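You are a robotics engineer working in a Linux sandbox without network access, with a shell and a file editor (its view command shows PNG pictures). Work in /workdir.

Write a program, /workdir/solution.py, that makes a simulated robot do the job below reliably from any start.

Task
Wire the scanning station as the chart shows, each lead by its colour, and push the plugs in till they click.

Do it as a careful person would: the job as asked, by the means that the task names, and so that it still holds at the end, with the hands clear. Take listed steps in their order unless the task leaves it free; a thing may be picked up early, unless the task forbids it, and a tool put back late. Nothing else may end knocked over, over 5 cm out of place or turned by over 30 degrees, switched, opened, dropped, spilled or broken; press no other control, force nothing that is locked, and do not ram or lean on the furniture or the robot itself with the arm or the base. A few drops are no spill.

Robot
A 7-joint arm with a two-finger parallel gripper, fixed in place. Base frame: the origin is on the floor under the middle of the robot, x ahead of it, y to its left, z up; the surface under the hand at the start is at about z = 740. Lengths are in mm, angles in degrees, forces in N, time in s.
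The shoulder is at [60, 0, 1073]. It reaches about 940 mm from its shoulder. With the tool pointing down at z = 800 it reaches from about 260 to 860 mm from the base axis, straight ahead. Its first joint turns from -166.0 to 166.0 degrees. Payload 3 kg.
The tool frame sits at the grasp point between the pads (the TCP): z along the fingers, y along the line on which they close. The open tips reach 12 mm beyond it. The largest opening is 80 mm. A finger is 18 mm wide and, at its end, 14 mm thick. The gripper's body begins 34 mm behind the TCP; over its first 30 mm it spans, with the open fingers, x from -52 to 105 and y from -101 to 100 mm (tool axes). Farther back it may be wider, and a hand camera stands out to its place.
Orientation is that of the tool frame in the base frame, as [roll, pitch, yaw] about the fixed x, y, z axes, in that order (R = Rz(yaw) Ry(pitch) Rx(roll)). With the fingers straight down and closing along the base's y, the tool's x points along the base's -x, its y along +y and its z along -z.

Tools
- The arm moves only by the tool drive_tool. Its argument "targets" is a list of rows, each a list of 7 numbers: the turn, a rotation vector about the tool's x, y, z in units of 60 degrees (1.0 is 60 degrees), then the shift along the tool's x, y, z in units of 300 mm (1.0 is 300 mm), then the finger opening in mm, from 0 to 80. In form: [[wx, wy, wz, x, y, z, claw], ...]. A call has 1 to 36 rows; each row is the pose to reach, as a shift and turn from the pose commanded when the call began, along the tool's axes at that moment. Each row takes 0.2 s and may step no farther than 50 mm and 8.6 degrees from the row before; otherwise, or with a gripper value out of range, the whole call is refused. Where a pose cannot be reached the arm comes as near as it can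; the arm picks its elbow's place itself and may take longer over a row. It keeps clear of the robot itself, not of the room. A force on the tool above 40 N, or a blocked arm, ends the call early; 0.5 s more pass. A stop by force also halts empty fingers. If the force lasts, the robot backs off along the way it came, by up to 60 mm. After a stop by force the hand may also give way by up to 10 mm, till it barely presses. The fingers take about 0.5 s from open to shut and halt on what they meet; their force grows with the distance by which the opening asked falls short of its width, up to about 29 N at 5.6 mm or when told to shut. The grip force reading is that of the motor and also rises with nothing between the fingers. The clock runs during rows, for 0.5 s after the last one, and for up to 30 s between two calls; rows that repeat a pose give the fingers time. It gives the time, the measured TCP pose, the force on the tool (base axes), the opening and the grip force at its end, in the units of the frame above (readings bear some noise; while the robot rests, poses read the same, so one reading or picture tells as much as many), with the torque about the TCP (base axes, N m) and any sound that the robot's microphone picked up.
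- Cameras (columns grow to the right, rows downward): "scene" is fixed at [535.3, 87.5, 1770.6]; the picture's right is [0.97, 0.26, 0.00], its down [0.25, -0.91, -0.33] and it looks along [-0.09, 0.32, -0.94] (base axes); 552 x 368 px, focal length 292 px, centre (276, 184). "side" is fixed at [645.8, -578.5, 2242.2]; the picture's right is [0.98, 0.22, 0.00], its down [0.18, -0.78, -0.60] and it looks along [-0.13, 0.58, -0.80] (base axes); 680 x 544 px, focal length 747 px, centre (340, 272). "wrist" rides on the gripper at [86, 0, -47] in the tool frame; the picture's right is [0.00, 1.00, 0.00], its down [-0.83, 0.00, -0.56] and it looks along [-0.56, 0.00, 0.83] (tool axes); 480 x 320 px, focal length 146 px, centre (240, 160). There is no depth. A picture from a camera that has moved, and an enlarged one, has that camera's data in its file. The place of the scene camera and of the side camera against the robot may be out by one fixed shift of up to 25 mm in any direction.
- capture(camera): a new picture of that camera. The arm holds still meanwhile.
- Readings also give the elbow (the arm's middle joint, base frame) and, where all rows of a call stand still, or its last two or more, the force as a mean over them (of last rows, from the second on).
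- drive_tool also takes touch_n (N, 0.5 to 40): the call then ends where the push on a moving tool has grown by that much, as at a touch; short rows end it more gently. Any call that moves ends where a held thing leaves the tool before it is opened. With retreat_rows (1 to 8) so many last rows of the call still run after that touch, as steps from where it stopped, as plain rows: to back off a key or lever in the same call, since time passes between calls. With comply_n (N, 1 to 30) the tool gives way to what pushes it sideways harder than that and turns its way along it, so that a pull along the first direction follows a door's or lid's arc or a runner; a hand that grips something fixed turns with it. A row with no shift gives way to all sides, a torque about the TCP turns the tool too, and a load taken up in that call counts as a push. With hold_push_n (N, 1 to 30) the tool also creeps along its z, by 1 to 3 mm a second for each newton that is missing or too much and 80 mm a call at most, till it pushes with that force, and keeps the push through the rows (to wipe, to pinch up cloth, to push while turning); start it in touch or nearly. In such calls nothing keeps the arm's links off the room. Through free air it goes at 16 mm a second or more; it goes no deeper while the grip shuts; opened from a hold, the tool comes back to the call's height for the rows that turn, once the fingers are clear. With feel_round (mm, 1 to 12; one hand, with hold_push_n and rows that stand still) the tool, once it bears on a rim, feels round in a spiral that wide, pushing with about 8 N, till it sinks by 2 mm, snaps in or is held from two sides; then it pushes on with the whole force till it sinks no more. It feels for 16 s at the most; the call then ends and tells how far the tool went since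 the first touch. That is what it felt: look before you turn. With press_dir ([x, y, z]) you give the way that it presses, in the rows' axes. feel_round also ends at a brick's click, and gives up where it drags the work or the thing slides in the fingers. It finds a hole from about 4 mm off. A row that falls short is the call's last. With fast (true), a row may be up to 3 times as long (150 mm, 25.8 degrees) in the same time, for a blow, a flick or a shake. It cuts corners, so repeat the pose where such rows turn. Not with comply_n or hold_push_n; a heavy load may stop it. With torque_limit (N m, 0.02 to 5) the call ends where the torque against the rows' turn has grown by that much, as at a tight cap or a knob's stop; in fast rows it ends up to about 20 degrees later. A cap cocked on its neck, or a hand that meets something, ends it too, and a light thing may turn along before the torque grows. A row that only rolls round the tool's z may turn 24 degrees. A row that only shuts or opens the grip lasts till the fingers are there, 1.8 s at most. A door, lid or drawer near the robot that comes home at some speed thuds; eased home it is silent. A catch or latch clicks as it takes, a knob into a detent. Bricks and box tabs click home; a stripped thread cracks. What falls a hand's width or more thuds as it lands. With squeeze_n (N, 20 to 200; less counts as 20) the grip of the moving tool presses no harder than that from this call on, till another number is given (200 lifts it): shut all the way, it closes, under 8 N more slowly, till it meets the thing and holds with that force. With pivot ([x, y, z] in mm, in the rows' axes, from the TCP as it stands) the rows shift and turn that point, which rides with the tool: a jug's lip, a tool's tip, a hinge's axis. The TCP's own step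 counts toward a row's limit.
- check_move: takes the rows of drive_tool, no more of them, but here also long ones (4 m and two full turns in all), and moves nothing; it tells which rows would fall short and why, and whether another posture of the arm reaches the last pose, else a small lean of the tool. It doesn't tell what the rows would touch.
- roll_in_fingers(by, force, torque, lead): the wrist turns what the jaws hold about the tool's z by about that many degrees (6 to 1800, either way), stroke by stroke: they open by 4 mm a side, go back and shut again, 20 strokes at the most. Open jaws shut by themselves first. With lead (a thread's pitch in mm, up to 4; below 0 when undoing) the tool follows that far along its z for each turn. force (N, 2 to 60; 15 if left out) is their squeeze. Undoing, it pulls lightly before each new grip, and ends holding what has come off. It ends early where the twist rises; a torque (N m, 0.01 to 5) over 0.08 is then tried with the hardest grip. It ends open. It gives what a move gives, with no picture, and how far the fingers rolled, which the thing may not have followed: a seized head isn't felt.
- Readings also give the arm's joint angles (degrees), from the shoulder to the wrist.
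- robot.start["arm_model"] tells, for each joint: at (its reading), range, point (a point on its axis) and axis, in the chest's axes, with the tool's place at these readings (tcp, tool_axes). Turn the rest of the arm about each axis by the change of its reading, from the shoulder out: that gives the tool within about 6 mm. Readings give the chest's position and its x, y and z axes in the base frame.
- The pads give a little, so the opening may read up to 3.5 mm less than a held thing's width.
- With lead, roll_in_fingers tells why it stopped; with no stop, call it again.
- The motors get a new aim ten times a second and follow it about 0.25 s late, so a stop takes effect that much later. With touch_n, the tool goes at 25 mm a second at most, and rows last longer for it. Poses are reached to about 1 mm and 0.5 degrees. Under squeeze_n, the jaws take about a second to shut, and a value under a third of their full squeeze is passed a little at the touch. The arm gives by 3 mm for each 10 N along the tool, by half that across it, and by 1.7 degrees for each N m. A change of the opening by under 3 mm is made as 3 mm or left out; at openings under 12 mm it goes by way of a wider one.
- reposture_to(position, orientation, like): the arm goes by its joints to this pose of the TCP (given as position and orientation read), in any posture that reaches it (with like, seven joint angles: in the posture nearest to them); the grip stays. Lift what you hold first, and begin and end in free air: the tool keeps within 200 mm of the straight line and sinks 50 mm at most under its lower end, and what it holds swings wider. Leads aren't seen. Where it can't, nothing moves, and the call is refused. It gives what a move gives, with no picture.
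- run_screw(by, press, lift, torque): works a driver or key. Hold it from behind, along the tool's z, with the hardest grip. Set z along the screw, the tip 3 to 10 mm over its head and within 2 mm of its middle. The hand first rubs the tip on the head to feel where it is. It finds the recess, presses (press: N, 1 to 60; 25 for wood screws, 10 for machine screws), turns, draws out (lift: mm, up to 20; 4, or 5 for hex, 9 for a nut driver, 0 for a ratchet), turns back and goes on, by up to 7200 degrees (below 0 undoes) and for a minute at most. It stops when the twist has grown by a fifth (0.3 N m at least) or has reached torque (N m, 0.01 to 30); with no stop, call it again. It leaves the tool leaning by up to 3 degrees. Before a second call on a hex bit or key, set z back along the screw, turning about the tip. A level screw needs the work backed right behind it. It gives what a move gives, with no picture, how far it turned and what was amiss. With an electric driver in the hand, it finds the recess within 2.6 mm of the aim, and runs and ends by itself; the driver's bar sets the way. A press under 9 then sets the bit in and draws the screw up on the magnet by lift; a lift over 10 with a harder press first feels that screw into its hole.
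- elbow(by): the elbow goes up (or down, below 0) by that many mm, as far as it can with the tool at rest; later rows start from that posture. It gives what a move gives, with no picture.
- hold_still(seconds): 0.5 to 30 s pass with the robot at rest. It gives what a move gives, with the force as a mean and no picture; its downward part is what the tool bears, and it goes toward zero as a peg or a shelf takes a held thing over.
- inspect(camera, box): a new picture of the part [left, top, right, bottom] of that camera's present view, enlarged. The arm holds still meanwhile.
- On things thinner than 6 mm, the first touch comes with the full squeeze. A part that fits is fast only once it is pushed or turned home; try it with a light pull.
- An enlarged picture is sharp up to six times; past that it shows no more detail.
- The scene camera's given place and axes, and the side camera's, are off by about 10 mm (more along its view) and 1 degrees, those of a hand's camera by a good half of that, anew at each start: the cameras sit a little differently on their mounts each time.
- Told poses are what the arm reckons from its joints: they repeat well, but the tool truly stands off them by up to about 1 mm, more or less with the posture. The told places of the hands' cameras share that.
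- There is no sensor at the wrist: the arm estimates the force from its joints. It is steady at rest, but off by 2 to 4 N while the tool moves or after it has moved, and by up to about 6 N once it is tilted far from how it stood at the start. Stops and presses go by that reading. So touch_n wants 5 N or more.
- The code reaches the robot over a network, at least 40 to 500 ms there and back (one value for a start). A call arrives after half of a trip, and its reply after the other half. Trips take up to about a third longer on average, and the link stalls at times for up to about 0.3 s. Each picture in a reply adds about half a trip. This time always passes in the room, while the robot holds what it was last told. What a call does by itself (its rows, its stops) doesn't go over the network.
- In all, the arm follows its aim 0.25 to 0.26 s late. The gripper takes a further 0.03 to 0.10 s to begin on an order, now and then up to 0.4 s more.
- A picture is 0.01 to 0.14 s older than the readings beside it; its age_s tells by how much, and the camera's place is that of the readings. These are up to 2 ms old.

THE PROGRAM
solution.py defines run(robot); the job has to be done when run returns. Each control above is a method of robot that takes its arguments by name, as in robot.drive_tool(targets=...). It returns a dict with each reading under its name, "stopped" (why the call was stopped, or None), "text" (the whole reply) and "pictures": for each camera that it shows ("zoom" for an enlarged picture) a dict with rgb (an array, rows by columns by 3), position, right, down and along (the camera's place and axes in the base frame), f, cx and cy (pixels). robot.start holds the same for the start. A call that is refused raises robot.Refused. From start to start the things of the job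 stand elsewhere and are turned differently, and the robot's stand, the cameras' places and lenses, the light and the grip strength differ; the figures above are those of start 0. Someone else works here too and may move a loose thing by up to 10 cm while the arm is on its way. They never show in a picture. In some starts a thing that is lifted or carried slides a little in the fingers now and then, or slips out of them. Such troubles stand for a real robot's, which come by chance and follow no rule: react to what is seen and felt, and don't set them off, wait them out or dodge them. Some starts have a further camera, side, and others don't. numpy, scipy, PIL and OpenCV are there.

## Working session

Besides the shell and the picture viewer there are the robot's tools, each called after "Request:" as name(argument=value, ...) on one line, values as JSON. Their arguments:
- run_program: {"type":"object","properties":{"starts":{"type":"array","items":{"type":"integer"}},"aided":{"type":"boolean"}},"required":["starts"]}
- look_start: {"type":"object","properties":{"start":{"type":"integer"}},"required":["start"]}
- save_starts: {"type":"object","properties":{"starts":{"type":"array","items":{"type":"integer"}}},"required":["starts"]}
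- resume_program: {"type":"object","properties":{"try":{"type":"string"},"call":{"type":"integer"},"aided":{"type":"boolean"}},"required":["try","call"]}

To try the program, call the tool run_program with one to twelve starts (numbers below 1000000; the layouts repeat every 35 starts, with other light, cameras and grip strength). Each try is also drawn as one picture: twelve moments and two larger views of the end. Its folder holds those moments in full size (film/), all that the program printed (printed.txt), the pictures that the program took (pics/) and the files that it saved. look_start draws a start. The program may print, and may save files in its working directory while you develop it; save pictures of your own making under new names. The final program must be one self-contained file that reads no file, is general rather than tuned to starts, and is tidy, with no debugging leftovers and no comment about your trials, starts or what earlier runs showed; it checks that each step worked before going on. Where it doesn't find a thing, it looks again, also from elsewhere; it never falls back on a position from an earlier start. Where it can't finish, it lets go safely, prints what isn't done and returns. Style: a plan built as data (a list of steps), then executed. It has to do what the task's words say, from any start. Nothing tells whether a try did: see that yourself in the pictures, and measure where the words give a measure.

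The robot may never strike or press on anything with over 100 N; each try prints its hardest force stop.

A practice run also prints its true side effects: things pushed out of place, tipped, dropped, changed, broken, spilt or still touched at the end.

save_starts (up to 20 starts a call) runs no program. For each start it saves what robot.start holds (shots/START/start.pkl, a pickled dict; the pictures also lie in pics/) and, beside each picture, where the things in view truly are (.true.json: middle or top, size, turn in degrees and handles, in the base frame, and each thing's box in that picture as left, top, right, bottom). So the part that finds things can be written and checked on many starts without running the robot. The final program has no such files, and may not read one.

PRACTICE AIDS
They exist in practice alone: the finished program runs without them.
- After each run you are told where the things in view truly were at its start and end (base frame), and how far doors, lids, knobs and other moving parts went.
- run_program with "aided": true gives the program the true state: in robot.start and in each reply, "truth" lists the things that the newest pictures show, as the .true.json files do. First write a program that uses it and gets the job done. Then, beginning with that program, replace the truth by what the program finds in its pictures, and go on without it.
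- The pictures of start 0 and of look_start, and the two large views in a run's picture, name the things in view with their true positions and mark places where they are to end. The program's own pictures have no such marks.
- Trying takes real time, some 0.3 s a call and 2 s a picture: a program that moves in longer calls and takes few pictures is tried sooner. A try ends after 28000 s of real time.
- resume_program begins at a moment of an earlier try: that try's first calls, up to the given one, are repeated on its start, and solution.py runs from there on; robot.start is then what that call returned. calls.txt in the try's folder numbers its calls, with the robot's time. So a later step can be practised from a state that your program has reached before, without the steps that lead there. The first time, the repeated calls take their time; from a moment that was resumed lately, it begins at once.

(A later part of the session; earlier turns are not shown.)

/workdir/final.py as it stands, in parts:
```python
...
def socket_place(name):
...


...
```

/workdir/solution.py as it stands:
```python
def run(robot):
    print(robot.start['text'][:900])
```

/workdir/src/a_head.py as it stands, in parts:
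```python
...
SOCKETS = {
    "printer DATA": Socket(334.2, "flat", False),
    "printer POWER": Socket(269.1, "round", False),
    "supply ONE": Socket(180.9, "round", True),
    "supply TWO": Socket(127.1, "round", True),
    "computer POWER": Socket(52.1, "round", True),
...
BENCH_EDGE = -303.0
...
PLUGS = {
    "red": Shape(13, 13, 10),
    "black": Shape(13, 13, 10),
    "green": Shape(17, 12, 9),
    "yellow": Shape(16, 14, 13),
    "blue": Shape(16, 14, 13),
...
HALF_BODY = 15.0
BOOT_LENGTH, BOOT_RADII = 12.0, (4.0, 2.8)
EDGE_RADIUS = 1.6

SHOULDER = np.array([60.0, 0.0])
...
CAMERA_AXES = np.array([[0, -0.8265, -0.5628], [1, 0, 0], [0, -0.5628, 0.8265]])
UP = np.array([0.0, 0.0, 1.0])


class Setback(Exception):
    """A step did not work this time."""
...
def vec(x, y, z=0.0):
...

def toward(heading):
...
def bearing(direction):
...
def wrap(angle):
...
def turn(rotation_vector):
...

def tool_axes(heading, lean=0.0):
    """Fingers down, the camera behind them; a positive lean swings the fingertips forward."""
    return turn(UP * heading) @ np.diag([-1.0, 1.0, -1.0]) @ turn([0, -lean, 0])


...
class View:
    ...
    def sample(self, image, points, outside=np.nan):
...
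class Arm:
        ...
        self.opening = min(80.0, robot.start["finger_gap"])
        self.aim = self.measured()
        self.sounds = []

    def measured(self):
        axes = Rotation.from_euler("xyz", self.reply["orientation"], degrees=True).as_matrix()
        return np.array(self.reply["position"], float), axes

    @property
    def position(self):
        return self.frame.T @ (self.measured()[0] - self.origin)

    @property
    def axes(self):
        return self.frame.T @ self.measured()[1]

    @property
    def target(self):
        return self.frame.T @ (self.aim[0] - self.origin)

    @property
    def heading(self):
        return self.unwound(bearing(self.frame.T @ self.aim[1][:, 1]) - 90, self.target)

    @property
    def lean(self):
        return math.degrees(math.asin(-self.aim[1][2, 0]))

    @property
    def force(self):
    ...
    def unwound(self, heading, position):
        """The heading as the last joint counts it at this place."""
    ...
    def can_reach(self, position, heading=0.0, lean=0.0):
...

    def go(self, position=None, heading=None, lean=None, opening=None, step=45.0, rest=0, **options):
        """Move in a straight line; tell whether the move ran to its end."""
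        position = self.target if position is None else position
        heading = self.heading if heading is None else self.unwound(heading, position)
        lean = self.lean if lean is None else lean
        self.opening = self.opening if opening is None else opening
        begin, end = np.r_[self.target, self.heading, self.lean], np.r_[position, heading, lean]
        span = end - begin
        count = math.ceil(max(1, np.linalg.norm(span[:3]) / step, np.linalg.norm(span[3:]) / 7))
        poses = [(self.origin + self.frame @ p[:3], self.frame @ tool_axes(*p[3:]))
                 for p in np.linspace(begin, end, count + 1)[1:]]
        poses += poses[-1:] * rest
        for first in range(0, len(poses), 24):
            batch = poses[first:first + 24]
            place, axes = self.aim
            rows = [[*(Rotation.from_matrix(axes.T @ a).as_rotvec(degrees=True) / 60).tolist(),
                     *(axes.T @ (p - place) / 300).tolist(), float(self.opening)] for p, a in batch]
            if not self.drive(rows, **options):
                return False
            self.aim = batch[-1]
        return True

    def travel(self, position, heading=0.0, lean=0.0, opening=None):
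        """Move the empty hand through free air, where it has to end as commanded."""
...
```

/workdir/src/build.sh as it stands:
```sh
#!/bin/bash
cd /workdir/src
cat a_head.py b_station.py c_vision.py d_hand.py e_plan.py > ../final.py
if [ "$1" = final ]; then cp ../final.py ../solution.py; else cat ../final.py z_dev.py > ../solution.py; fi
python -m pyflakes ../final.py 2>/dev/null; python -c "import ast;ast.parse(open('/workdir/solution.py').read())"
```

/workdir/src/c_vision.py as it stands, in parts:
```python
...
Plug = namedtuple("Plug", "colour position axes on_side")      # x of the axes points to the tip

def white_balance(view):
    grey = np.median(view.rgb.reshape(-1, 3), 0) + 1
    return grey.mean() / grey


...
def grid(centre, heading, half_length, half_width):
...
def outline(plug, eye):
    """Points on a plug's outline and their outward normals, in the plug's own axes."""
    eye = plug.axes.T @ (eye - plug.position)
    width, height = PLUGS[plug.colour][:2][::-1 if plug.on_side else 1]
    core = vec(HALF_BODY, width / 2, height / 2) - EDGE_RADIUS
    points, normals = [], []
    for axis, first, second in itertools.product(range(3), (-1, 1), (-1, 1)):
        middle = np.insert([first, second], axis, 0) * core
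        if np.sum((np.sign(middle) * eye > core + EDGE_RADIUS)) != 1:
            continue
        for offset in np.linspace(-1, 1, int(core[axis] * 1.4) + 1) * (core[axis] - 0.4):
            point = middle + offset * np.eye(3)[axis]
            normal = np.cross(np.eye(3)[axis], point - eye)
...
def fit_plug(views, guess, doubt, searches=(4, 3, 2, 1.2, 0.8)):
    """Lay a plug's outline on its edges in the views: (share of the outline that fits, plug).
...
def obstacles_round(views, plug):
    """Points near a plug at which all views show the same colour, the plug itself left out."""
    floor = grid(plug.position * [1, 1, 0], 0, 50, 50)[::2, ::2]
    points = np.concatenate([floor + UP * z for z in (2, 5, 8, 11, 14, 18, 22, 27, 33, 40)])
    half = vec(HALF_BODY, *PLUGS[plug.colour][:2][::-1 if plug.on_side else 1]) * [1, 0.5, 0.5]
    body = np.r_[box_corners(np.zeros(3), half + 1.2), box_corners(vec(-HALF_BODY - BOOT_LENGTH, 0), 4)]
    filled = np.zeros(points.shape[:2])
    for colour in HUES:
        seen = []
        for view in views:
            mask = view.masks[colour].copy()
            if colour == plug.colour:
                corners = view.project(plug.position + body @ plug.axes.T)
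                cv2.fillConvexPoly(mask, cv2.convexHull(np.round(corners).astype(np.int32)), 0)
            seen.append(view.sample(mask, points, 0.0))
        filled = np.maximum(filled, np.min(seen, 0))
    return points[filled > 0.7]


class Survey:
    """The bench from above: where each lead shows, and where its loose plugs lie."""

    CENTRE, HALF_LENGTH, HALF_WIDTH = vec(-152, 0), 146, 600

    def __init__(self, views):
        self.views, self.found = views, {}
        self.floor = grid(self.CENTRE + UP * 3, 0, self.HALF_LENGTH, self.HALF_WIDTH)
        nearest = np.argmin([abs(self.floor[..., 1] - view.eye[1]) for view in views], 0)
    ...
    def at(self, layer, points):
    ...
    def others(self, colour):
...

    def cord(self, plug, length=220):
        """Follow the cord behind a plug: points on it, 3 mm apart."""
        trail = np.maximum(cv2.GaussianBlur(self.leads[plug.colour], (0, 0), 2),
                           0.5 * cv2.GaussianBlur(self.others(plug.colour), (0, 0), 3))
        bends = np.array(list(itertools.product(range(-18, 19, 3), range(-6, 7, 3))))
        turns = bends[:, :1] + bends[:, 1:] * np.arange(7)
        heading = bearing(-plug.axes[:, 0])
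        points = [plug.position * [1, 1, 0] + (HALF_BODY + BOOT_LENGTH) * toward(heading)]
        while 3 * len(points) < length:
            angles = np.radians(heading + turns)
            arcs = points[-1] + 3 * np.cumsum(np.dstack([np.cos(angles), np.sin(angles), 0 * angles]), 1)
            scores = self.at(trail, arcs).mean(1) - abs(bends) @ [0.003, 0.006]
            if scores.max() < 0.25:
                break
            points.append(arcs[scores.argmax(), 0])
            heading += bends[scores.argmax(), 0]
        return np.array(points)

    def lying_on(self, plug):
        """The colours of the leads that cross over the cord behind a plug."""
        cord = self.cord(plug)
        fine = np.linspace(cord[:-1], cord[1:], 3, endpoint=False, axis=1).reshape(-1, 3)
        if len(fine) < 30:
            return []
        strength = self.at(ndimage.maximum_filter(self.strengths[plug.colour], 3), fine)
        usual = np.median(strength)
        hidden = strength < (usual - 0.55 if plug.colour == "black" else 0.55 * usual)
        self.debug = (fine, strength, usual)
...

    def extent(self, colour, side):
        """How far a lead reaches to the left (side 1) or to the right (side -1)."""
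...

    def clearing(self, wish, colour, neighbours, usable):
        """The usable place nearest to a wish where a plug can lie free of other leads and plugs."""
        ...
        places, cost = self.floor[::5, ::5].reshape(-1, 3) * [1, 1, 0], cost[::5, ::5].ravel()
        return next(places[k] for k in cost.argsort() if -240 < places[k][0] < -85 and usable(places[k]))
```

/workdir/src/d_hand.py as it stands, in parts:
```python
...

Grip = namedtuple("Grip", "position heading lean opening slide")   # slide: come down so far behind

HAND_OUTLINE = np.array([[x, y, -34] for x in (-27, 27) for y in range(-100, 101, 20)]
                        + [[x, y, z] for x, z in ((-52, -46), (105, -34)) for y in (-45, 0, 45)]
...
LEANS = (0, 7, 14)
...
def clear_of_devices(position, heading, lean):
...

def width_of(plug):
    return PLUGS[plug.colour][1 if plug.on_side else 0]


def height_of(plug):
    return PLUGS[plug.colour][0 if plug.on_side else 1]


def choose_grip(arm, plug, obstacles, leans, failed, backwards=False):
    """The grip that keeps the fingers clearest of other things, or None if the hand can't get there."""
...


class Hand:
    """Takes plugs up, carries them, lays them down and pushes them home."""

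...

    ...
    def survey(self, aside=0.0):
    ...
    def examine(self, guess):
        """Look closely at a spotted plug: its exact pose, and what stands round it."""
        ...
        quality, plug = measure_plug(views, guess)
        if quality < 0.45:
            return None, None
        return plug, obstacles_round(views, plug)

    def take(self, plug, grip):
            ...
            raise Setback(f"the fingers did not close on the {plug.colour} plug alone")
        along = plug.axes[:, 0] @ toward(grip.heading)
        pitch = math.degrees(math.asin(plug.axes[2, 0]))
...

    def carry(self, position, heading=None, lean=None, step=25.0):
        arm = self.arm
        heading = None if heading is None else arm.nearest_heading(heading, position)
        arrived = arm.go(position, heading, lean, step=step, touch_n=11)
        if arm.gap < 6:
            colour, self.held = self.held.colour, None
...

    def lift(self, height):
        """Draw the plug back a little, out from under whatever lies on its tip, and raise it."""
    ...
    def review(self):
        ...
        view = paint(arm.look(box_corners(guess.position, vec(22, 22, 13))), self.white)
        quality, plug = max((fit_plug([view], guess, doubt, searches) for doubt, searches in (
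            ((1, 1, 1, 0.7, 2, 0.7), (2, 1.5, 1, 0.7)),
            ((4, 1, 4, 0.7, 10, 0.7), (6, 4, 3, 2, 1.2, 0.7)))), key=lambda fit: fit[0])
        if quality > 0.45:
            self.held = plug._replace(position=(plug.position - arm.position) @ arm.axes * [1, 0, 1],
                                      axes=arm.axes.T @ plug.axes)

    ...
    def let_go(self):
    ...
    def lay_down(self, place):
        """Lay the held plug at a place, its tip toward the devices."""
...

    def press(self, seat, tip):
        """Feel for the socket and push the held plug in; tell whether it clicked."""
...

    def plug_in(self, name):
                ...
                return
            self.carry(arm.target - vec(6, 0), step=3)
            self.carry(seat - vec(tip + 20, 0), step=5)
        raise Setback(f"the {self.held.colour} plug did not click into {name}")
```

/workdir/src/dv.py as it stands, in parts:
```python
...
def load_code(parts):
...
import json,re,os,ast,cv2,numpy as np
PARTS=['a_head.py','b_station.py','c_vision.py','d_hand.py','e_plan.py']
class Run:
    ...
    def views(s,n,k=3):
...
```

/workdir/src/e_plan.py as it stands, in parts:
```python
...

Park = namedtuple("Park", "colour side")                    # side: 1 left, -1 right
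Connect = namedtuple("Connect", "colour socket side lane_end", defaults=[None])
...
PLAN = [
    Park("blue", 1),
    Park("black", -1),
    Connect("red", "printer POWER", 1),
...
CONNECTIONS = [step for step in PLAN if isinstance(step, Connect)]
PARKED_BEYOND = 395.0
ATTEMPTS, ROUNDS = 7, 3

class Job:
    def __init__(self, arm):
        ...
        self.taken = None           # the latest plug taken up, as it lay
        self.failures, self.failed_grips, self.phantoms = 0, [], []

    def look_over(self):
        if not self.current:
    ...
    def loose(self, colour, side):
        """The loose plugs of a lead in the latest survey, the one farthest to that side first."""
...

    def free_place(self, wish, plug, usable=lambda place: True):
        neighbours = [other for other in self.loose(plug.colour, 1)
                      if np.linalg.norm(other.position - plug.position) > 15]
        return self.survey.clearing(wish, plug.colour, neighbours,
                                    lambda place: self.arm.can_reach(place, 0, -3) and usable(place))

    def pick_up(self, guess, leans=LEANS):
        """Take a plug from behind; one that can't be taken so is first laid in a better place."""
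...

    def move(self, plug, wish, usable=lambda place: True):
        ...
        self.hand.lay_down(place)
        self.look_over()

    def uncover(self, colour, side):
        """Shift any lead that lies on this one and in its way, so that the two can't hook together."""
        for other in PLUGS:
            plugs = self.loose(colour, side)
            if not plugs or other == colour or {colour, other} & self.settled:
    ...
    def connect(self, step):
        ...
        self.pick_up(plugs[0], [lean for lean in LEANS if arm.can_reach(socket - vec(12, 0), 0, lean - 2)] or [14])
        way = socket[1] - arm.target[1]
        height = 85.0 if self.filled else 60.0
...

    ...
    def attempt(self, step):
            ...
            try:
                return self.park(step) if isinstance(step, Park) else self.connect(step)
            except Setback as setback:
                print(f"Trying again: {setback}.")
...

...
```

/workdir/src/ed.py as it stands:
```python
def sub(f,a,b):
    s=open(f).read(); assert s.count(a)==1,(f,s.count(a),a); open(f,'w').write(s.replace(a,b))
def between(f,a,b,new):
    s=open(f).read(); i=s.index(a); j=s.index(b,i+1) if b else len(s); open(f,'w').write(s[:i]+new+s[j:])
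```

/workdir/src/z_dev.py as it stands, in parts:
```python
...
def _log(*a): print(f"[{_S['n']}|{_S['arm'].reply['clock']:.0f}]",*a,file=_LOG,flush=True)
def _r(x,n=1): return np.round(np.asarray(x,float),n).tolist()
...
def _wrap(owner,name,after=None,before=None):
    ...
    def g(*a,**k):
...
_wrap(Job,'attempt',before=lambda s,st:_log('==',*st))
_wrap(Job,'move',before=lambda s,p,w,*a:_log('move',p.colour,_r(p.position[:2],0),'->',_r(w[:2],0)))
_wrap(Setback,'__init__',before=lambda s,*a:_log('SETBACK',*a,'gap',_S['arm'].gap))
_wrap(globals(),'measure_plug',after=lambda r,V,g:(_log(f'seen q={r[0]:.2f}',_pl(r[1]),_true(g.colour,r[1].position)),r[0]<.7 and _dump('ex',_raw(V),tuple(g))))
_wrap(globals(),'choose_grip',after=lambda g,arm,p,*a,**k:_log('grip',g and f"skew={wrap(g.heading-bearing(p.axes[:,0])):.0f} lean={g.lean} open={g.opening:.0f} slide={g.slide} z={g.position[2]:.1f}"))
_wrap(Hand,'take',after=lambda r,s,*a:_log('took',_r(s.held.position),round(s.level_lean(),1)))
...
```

```bash
cd /workdir/src; cat > t9.py <<'E'
from ed import *
# ---- head: roll as a third angle
sub('a_head.py','''def tool_axes(heading, lean=0.0):
    """Fingers down, the camera behind them; a positive lean swings the fingertips forward."""
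    return turn(UP * heading) @ np.diag([-1.0, 1.0, -1.0]) @ turn([0, -lean, 0])
''','''def tool_axes(heading, lean=0.0, roll=0.0):
    """Fingers down, the camera behind them; a positive lean swings the fingertips forward."""
    return Rotation.from_euler("ZYX", (heading, -lean, roll), degrees=True).as_matrix() @ FACING_DOWN
''')
sub('a_head.py','UP = np.array([0.0, 0.0, 1.0])','UP = np.array([0.0, 0.0, 1.0])\nFACING_DOWN = np.diag([-1.0, 1.0, -1.0])')
between('a_head.py','''    @property
    def heading(self):''','''    @property
    def force(self):''','''    @property
    def angles(self):
        heading, dip, roll = Rotation.from_matrix(self.frame.T @ self.aim[1] @ FACING_DOWN).as_euler("ZYX", True)
        return self.unwound(heading, self.target), -dip, roll

    @property
    def heading(self):
        return self.angles[0]

    @property
    def lean(self):
        return self.angles[1]

''')
between('a_head.py','''    @property
    def force(self):''','''    @property
    def gap(self):''','')
sub('a_head.py','opening=None, step=45.0, rest=0, **options):','opening=None, roll=0.0, step=45.0, rest=0, **options):')
sub('a_head.py','np.r_[self.target, self.heading, self.lean], np.r_[position, heading, lean]','np.r_[self.target, self.angles], np.r_[position, heading, lean, roll]')
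# ---- vision
between('c_vision.py','    def lying_on(self, plug):','    def extent(','''    def prominence(self, colour, cord):
        """How strongly a cord's own colour shows along it; 1 is usual."""
        strength = self.at(self.strengths[colour], cord)
        usual = np.median(strength)
        return 1 + strength - usual if colour == "black" else strength / max(usual, 1)

    def lies_on(self, top, under):
        """Whether two leads cross, with the first one uppermost at each crossing."""
        uppermost = []
        for upper, lower in itertools.product(*(map(self.cord, self.plugs(c)[:2]) for c in (top, under))):
            gaps = np.linalg.norm(upper[:, None] - lower, axis=2)
            first, second = np.nonzero((gaps < 2.3) & (gaps == ndimage.minimum_filter(gaps, 7)))
            uppermost += list(self.prominence(top, upper)[first] > self.prominence(under, lower)[second])
        return bool(uppermost) and all(uppermost)

''')
sub('c_vision.py','''class Survey:''','''def neighbours_of(view, plug):
    """Points near a plug that other plugs take up: wherever a lead shows far wider than a cord."""
    area = grid(plug.position * [1, 1, 0] + UP * 9, 0, 55, 55)
    along, across, _ = np.moveaxis(abs((area - plug.position) @ plug.axes), 2, 0)
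    apart = (along > HALF_BODY + 2) | (across > width_of(plug) / 2 + 2)
    disc = cv2.getStructuringElement(cv2.MORPH_ELLIPSE, (11, 11))
    return area[np.any([ndimage.binary_opening((view.sample(mask, area, 0.0) > 0.5) & apart, disc)
                        for mask in view.masks.values()], 0)]


class Survey:''')
between('d_hand.py','def width_of(plug):','def choose_grip','')
sub('c_vision.py','''def white_balance(view):''','''def width_of(plug):
    return PLUGS[plug.colour][1 if plug.on_side else 0]


def height_of(plug):
    return PLUGS[plug.colour][0 if plug.on_side else 1]


def white_balance(view):''')
sub('c_vision.py','''    width, height = PLUGS[plug.colour][:2][::-1 if plug.on_side else 1]
    core = vec(HALF_BODY, width / 2, height / 2) - EDGE_RADIUS''','''    core = vec(HALF_BODY, width_of(plug) / 2, height_of(plug) / 2) - EDGE_RADIUS''')
sub('c_vision.py','''    half = vec(HALF_BODY, *PLUGS[plug.colour][:2][::-1 if plug.on_side else 1]) * [1, 0.5, 0.5]''','''    half = vec(HALF_BODY, width_of(plug) / 2, height_of(plug) / 2)''')
# ---- hand
between('d_hand.py','def choose_grip','class Hand:','''def within_room(arm, position, heading, lean):
    return arm.can_reach(position, heading, lean) and clear_of_devices(position, heading, lean)


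def choose_grip(arm, site, leans, failed, backwards=False):
    """The grip that keeps the fingers clearest of other things, or None if there is no room for one."""
    plug = site.plug
    along = bearing(plug.axes[:, 0])
    bottom = max(0.0, plug.position[2] - height_of(plug) / 2 - 1.5)
    middle = plug.position - 2 * toward(along)
    choices = []
    for lean, skew, slide, margin in itertools.product(
            leans, (0, -10, 10, -20, 20, -30, 30), (0, 10, 20, 30), (6, 10, 14, 22)):
        heading = along + skew + 180 * backwards
        opening = width_of(plug) + margin + 0.45 * abs(skew)

        def zones(points):
            u, v, _ = ((points - middle) @ turn(UP * heading)).T
            return abs(u + slide) < 11, (u > -slide - 11) & (u < 11), abs(v) < opening / 2, abs(v) < opening / 2 + 15

        _, swept, _, abreast = zones(site.neighbours)
        if np.sum(swept & abreast) > 8 or (slide and (skew or backwards)):
            continue
        landing, swept, inside, abreast = zones(site.obstacles)
        tips = max(bottom + 2.5, 4.8 if np.sum(swept & abreast) > 8 else 0)
        position = middle * [1, 1, 0] + UP * (tips + 12 + 0.13 * lean)
        if not all(within_room(arm, position - back * toward(heading), heading, lean) for back in (0, slide)):
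            continue
        weights = np.select([landing & inside, landing & abreast, swept & inside, swept & abreast], [3, 0.7, 0.8, 0.2])
        cost = (weights[site.obstacles[:, 2] > tips + 1].sum() + 0.3 * weights.sum() * (tips > bottom + 2.5)
                + lean + abs(skew) + 0.8 * slide + 0.8 * abs(margin - 14)
                + 80 * sum(abs(opening - old.opening) < 3 and slide == old.slide for old in failed))
        choices.append((cost, Grip(position, heading, lean, opening, slide)))
    return min(choices, key=lambda choice: choice[0], default=(None, None))[1]


def choose_pinch(arm, survey, plug):
    """A grip on a free stretch of the cord behind a plug, or None."""
    cord = survey.cord(plug, 150)
    crowd = np.maximum(survey.others(plug.colour), survey.leads[plug.colour])
    choices = []
    for k, lean, backwards in itertools.product(range(4, len(cord) - 3), LEANS, (0, 1)):
        heading = bearing(cord[k - 3] - cord[k + 3]) + 180 * backwards
        position = cord[k] + UP * (13 + 0.13 * lean)
        if cord[k, 0] > BENCH_EDGE + 12 and within_room(arm, position, heading, lean):
            beside = np.delete(grid(cord[k], heading, 13, 28), np.s_[21:36], 0)
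            cost = survey.at(crowd, beside).sum() + 3 * k + lean + 20 * backwards
            choices.append((cost, Grip(position, heading, lean, 24.0, 0)))
    return min(choices, key=lambda choice: choice[0], default=(None, None))[1]


''')
sub('d_hand.py','''   # slide: come down so far behind
''','''   # slide: come down so far behind
Site = namedtuple("Site", "plug obstacles neighbours")
''')
between('d_hand.py','''        if quality < 0.45:
            return None, None''','''        along = plug.axes[:, 0] @ toward(grip.heading)''','''        return Site(plug, obstacles_round(views, plug), neighbours_of(views[0], plug)) if quality > 0.45 else None

    def close_on(self, grip, width, thing):
        arm = self.arm
        landing = grip.position - grip.slide * toward(grip.heading)
        arm.travel(landing * [1, 1, 0] + UP * 110, grip.heading, grip.lean, grip.opening)
        arm.travel(landing + UP * 45, grip.heading, grip.lean)
        if arm.go(landing + UP * 18, step=10, touch_n=9):
            arm.go(landing, step=2.5, touch_n=9)
        if grip.slide and arm.position[2] < landing[2] + 2.5:
            arm.go(grip.position, step=5, touch_n=9)
        if np.linalg.norm(arm.position - grip.position) > 3:
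            raise Setback(f"something kept the fingers from the {thing}")
        arm.go(opening=0, rest=2)
        if not -3.5 < arm.gap - width < 1.0:
            arm.go(opening=grip.opening, rest=2)
            raise Setback(f"the fingers did not close on the {thing} alone")

    def tug(self, colour, pinch, place):
        """Pinch a cord and draw it to a place, so that its plug trails out of a tight spot."""
        arm = self.arm
        self.close_on(pinch, CORD_WIDTH, f"{colour} cord")
        for goal in (arm.target + UP * 12, place + UP * 26, place + UP * 16):
            if not arm.go(goal, step=10, touch_n=8):
                break
        self.let_go()

    def take(self, plug, grip):
        arm = self.arm
        self.close_on(grip, width_of(plug), f"{plug.colour} plug")
''')
sub('a_head.py','EDGE_RADIUS = 1.6','EDGE_RADIUS = 1.6\nCORD_WIDTH = 4.5')
sub('d_hand.py','''    def carry(self, position, heading=None, lean=None, step=25.0):''','''    def carry(self, position, heading=None, lean=None, step=25.0, limit=11):''')
sub('d_hand.py','step=step, touch_n=11)\n        if arm.gap < 6','step=step, touch_n=limit)\n        if arm.gap < 6')
sub('d_hand.py','''            self.carry(arm.target - vec(6, 0), step=3)
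''','''            self.carry(arm.target - vec(tip + 8, 0), step=3, limit=35)
''')
between('d_hand.py','''        quality, plug = max((fit_plug([view]''','''        if quality > 0.45:
            self.held''','''        quality, plug = fit_plug([view], guess, (1, 1, 1, 0.7, 2, 0.7), (2, 1.5, 1, 0.7))
        slipped = fit_plug([view], guess, (4, 1, 4, 0.7, 10, 0.7), (6, 4, 3, 2, 1.2, 0.7))
        if slipped[0] > quality + (0.12 if guess.colour == "black" else 0.02):
            quality, plug = slipped
''')
sub('d_hand.py','''    def press(self, seat, tip):''','''    def tip_over(self, place, way):
        """Roll the held plug past its edge just above a place, and let it settle on its flat side."""
        arm = self.arm
        self.carry(place + UP * 62, 0 if self.held.axes[0, 0] < 0 else 180, 0)
        if arm.go(roll=45 * way, touch_n=11):
            arm.go(opening=45, roll=45 * way, rest=3)
            self.held = None
            arm.go(arm.target - 45 * arm.axes[:, 2], roll=45 * way, step=15)

    def press(self, seat, tip):''')
# ---- plan
sub('e_plan.py','''Park = namedtuple("Park", "colour side")                    # side: 1 left, -1 right''','''Park = namedtuple("Park", "colour side beyond")             # side: 1 left, -1 right''')
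sub('e_plan.py','Park("blue", 1),','Park("blue", 1, 395),'); sub('e_plan.py','Park("black", -1),','Park("black", -1, 395),')
sub('e_plan.py','PARKED_BEYOND = 395.0\n','')
sub('e_plan.py','ATTEMPTS, ROUNDS = 7, 3','ATTEMPTS, ROUNDS = 8, 3')
between('e_plan.py','    def pick_up(','        way = socket[1] - arm.target[1]','''    def tug(self, plug):
        pinch = choose_pinch(self.arm, self.survey, plug)
        if pinch is not None:
            slack = np.linalg.norm(pinch.position - plug.position)
            wish = plug.position + (slack + 50) * toward(bearing(pinch.position - plug.position))
            place = self.free_place(wish, plug, lambda place: np.linalg.norm(place - plug.position) > slack + 40
                                    and within_room(self.arm, place + UP * 16, pinch.heading, pinch.lean))
            self.hand.tug(plug.colour, pinch, place)

    def pick_up(self, guess, leans=LEANS, flat=False):
        """Take a plug from behind; one that can't be taken so is first brought to a better place."""
        arm, hand, failed = self.arm, self.hand, self.failed_grips
        self.current = False
        site = hand.examine(guess)
        if site is None:
            self.phantoms.append(guess.position)
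            raise Setback(f"the {guess.colour} plug is not where it was seen")
        plug = site.plug
        proper = choose_grip(arm, site, leans, failed)
        grip = proper or choose_grip(arm, site, LEANS, failed) or choose_grip(arm, site, LEANS, failed, backwards=True)
        if grip is None or len(failed) >= 2:
            failed.clear()
            self.tug(plug)
            raise Setback(f"the hand had no room to take the {plug.colour} plug")
        failed.append(grip)
        hand.take(plug, grip)
        failed.clear()
        self.taken = plug
        if not proper or (flat and plug.on_side):
            place = self.free_place(vec(-180, 0.9 * plug.position[1]), plug, lambda place: place[0] < -140)
            hand.lift(50)
            if plug.on_side:
                hand.tip_over(place, next(self.ways))
            else:
                hand.lay_down(place)
            raise Setback(f"the {plug.colour} plug lay awkwardly")

    def asides(self, step):
        """Steps that shift leads off this one, where the two would hook together."""
        if step.colour in self.settled or not (plugs := self.loose(step.colour, step.side)):
            return []
        self.settled.add(step.colour)
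        steps = []
        for other in PLUGS:
            if other not in self.settled and self.survey.lies_on(other, step.colour):
                away = np.sign(np.mean([plug.position[1] for plug in self.loose(other, 1)]) - plugs[-1].position[1])
                reach = self.survey.extent(step.colour, away) if away == step.side else away * plugs[-1].position[1]
                excess = reach + self.survey.extent(other, -away)
                if excess > -5:
                    inner = self.loose(other, away)[-1]
                    steps.append(Park(other, away, away * inner.position[1] + min(excess + 50, 220)))
        return steps

    def park(self, step):
        """Lay both plugs of a lead beyond a line to one side, the outer one first."""
        def short_of(limit):
            return [plug for plug in self.loose(step.colour, step.side) if step.side * plug.position[1] < limit]

        for _ in range(3):
            if not short_of(step.beyond):
                break
            both = len(short_of(step.beyond + 60)) == len(self.loose(step.colour, step.side))
            limit = step.beyond + 60 * both
            plug = short_of(limit)[0]
            place = self.free_place(vec(-140, step.side * (limit + 30 + 10 * both)), plug,
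                                    lambda place: step.side * place[1] > limit + 12)
            self.pick_up(plug)
            self.hand.lift(45)
            self.hand.lay_down(place)
            self.look_over()
        if short_of(step.beyond) or (len(self.loose(step.colour, step.side)) < 2 and self.failures < 3):
            raise Setback(f"the {step.colour} lead may still be in the way")

    def connect(self, step):
        arm, hand, socket = self.arm, self.hand, socket_place(step.socket)
        partner = next(other.socket for other in CONNECTIONS if other.colour == step.colour and other != step)
        plugs = self.loose(step.colour, np.sign(socket[1] - SOCKETS[partner].y))
        if not plugs:
            self.phantoms.clear()
            raise Setback(f"no loose {step.colour} plug is in sight")
        leans = [lean for lean in LEANS if arm.can_reach(socket - vec(12, 0), 0, lean - 2)] or LEANS[-1:]
        self.pick_up(plugs[self.failures // 4 % len(plugs)], leans, flat=True)
''')
sub('e_plan.py','''            try:
                return self.park(step) if isinstance(step, Park) else self.connect(step)''','''            try:
                self.look_over()
                for aside in self.asides(step):
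                    self.attempt(aside)
                    self.look_over()
                return self.park(step) if isinstance(step, Park) else self.connect(step)''')
sub('e_plan.py','''        self.failures, self.failed_grips, self.phantoms = 0, [], []
''','''        self.failures, self.failed_grips, self.phantoms = 0, [], []
        self.ways = itertools.cycle((1, -1))
''')
sub('e_plan.py','''        return self.survey.clearing(wish, plug.colour, neighbours,
                                    lambda place: self.arm.can_reach(place, 0, -3) and usable(place))''','''        return self.survey.clearing(wish, plug.colour, neighbours,
                                    lambda place: self.arm.can_reach(place, 0, -3) and usable(place))''')
sub('c_vision.py','''        return next(places[k] for k in cost.argsort() if -240 < places[k][0] < -85 and usable(places[k]))
''','''        for place in places[cost.argsort()]:
            if -240 < place[0] < -85 and usable(place):
                return place
        raise Setback(f"there is no free place for the {colour} plug")
''')
# ---- dev
sub('z_dev.py',"_wrap(Job,'move',before=lambda s,p,w,*a:_log('move',p.colour,_r(p.position[:2],0),'->',_r(w[:2],0)))","_wrap(Hand,'lay_down',before=lambda s,w:_log('move',s.held.colour,'->',_r(w[:2],0)))\n_wrap(Hand,'tug',before=lambda s,c,g,w:_log('TUG',c,_r(g.position,0),round(g.heading),'->',_r(w[:2],0)))\n_wrap(Hand,'tip_over',before=lambda s,w,k:_log('TIP',_r(w[:2],0),k))")
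sub('z_dev.py',"lambda g,arm,p,*a,**k:_log('grip',g and f\"skew={wrap(g.heading-bearing(p.axes[:,0])):.0f}","lambda g,arm,p,*a,**k:_log('grip',g and f\"skew={wrap(g.heading-bearing(p.plug.axes[:,0])):.0f}")
E
python3 t9.py; ./build.sh; cat > t10.py <<'E'
from dv import *
import pickle
m=load_code(PARTS)
names=sorted((os.path.basename(d) for d in glob.glob('/workdir/runs/01[4678]_*')),key=lambda n:int(n.split('start')[1])%35)
C=pickle.load(open('/workdir/plugs.dat','rb'))
for n in names:
    R=Run(n,m); S=R.survey(R.surveys[0]); S.found={c:[m.Plug(*p) for p in v] for c,v in C[n].items()}
    J=m.Job(None); J.survey=S; out=[]
    def rec(st):
        for a in J.asides(st): rec(a); out.append(f'{st.colour}:{a.colour},{a.side:.0f},{a.beyond-a.side*J.loose(a.colour,a.side)[-1].position[1]:.0f}')
    for st in m.PLAN: rec(st)
    print(int(n.split('start')[1])%35,[f'{a}>{b}' for a in m.PLUGS for b in m.PLUGS if a!=b and S.lies_on(a,b)],out)
E
python3 t10.py
```

```text
1 ['yellow>black'] []
2 ['red>green', 'yellow>green'] ['green:yellow,-1,83']
3 ['yellow>black'] []
4 ['yellow>green'] ['green:yellow,-1,48']
5 ['yellow>green'] ['green:yellow,-1,92']
6 ['black>yellow'] []
7 ['green>red'] ['red:green,-1,78']
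8 ['red>blue'] ['blue:red,1,143']
9 ['red>blue', 'black>yellow'] ['blue:red,-1,45']
10 ['black>yellow'] []
11 [] []
12 ['black>yellow'] []
13 ['yellow>black'] []
14 [] []
15 ['green>yellow'] []
16 [] []
17 ['green>yellow'] []
18 ['black>yellow'] []
19 ['black>yellow'] []
20 [] []
21 ['red>green', 'black>yellow'] []
22 [] []
23 ['black>yellow'] []
24 [] []
25 [] []
26 ['green>yellow'] []
27 [] []
28 ['red>blue', 'green>red', 'yellow>black'] ['red:green,-1,60', 'blue:red,1,186']
29 [] []
30 [] []
31 ['red>blue'] []
32 ['black>yellow', 'green>red'] []
33 [] []
34 ['green>yellow'] []
```

```bash
cd /workdir/src; cat > t9.py <<'E'
from ed import *
between('c_vision.py','    def prominence(','    def extent(','''    def prominence(self, colour, cord):
        """How strongly a cord's own colour shows along it; 1 is usual."""
        strength = ndimage.minimum_filter1d(self.at(self.strengths[colour], cord), 5)
        usual = np.median(strength)
        return 1 + strength - usual if colour == "black" else strength / max(usual, 1)

    def lies_on(self, top, under):
        """Whether two leads cross, with the first one uppermost at each crossing."""
        uppermost = []
        for cords in itertools.product(*(map(self.cord, self.plugs(colour)[:2]) for colour in (top, under))):
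            upper, lower = (ndimage.zoom(cord, (3, 1), order=1) for cord in cords)
            gaps = np.linalg.norm(upper[:, None] - lower, axis=2)
            first, second = np.nonzero((gaps < 1.5) & (gaps == ndimage.minimum_filter(gaps, 21)))
            uppermost += list(self.prominence(top, upper)[first] > self.prominence(under, lower)[second])
            self.debug+=[(np.round(upper[a][:2]).tolist(),round(float(self.prominence(top, upper)[a]),2),round(float(self.prominence(under, lower)[b]),2)) for a,b in zip(first,second)]
        return bool(uppermost) and all(uppermost)

''')
sub('c_vision.py','def cord(self, plug, length=220)','def cord(self, plug, length=250)')
sub('e_plan.py','''                away = np.sign(np.mean([plug.position[1] for plug in self.loose(other, 1)]) - plugs[-1].position[1])
                reach = self.survey.extent(step.colour, away) if away == step.side else away * plugs[-1].position[1]
                excess = reach + self.survey.extent(other, -away)
                if excess > -5:
                    inner = self.loose(other, away)[-1]
                    steps.append(Park(other, away, away * inner.position[1] + min(excess + 50, 220)))
''','''                ahead = self.foremost(other, -step.side) < -self.foremost(step.colour, step.side)
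                away = step.side if ahead else -step.side
                reach = self.survey.extent(step.colour, away) if ahead else self.foremost(step.colour, away)
                excess = reach + self.survey.extent(other, -away)
                if excess > 15:
                    steps.append(Park(other, away, min(excess + 50, 220) - self.foremost(other, -away)))
''')
sub('e_plan.py','''        if step.colour in self.settled or not (plugs := self.loose(step.colour, step.side)):
            return []''','''        if step.colour in self.settled:
            return []''')
sub('e_plan.py','''    def free_place(self,''','''    def foremost(self, colour, side):
        """How far to that side the farther plug of a lead lies."""
        return max(side * plug.position[1] for plug in self.survey.plugs(colour)[:2])

    def free_place(self,''')
E
python3 t9.py; cat > t10.py <<'E'
from dv import *
import pickle
m=load_code(PARTS)
names=sorted((os.path.basename(d) for d in glob.glob('/workdir/runs/01[4678]_*')),key=lambda n:int(n.split('start')[1])%35)
C=pickle.load(open('/workdir/plugs.dat','rb')); order=['blue','red','green','yellow','black']
for n in names:
    R=Run(n,m); S=R.survey(R.surveys[0]); S.found={c:[m.Plug(*p) for p in v] for c,v in C[n].items()}
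    J=m.Job(None); J.survey=S; out=[]; S.debug=[]
    def rec(st):
        for a in J.asides(st): rec(a); out.append(f'{st.colour}:{a.colour},{a.side:.0f},{a.beyond-a.side*J.loose(a.colour,a.side)[-1].position[1]:.0f}')
    for st in m.PLAN: rec(st)
    t=''
    for a,b in zip(order,order[1:]):
        S.debug=[]; S.lies_on(a,b)
        if S.debug: t+=f' {a[:3]}/{b[:3]} '+' '.join(f'{x}:{y}' for _,x,y in S.debug)
    print(int(n.split('start')[1])%35,t,out or '')
E
python3 t10.py
```

```text
1  gre/yel -0.0:1.19 1.09:0.14 yel/bla 1.08:-0.09 1.09:-0.08 1.09:-0.07 
2  red/gre 0.99:-1.24 0.99:-1.39 1.01:-1.42 gre/yel -0.13:1.02 -0.11:1.15 ['green:yellow,-1,83']
3  yel/bla 1.01:-0.24 1.03:-0.25 
4  gre/yel -0.09:0.39 
5  gre/yel -0.09:1.18 -0.01:1.04 -0.09:1.18 ['green:yellow,-1,92']
6  yel/bla 0.23:0.77 
7  red/gre -0.32:0.88 -0.48:0.97 -0.49:0.97 ['red:green,-1,78']
8  blu/red -1.0:1.06 -1.0:1.07 -0.91:1.09 -0.91:1.09 ['blue:red,-1,128']
9  blu/red -0.99:1.06 -0.99:1.01 -1.0:1.06 -0.87:0.95 -1.0:1.01 yel/bla 0.26:0.78 
10  yel/bla 0.22:0.84 
11  
12  red/gre -0.24:0.81 1.12:-1.43 1.07:-1.43 yel/bla 0.14:0.77 0.19:0.62 0.14:0.95 
13  yel/bla 1.05:-0.06 
14  
15  gre/yel 0.9:0.04 -0.07:1.02 -0.07:0.99 
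16  
17  gre/yel 0.94:0.08 
18  yel/bla 0.23:0.78 0.18:0.92 0.18:0.93 
19  gre/yel -0.01:0.99 1.13:0.06 yel/bla 0.06:1.0 0.12:1.01 0.06:0.96 
20  gre/yel -0.19:0.93 0.97:0.01 
21  red/gre 1.05:-1.29 1.0:-1.29 0.63:-1.31 yel/bla 1.06:-0.26 1.06:-0.37 1.03:-0.26 0.18:0.94 1.03:-0.37 
22  gre/yel -0.06:0.47 1.06:-0.01 1.06:-0.02 
23  yel/bla 0.16:0.91 0.18:0.91 
24  gre/yel 0.84:0.15 -0.03:1.01 
25  gre/yel -0.04:1.07 1.03:0.06 yel/bla 0.12:0.87 1.05:-0.18 0.12:0.53 
26  gre/yel 0.9:0.03 1.0:-0.01 
27  
28  blu/red -1.01:1.13 -1.01:1.16 -1.01:1.13 -1.01:1.16 red/gre -0.53:1.06 -0.37:0.86 -0.53:1.33 yel/bla 1.07:-0.0 0.8:-0.05 1.08:-0.05 ['red:green,-1,73', 'blue:red,-1,106']
29  gre/yel -0.1:1.05 1.01:0.11 
30  blu/red -0.8:0.98 1.02:-0.57 1.02:-0.59 0.99:-0.57 0.99:-0.59 yel/bla 0.06:0.77 1.05:-0.35 0.06:0.71 
31  blu/red -0.91:0.99 -0.95:1.03 
32  red/gre -0.51:1.02 yel/bla 0.27:0.83 0.15:0.82 0.15:0.77 
33  gre/yel 0.99:0.06 -0.05:1.11 
34  gre/yel 0.82:0.14 0.89:0.06 0.89:0.05 
```

```bash
cd /workdir/src; sed -i '/self.debug+=/d' c_vision.py; ./build.sh; sed -i "s/elif b.startswith('move'): .*/elif b.startswith('move'): (b.split()[1] not in step) and out(l)/" ../lg.sh
```

```text
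(no output)
```

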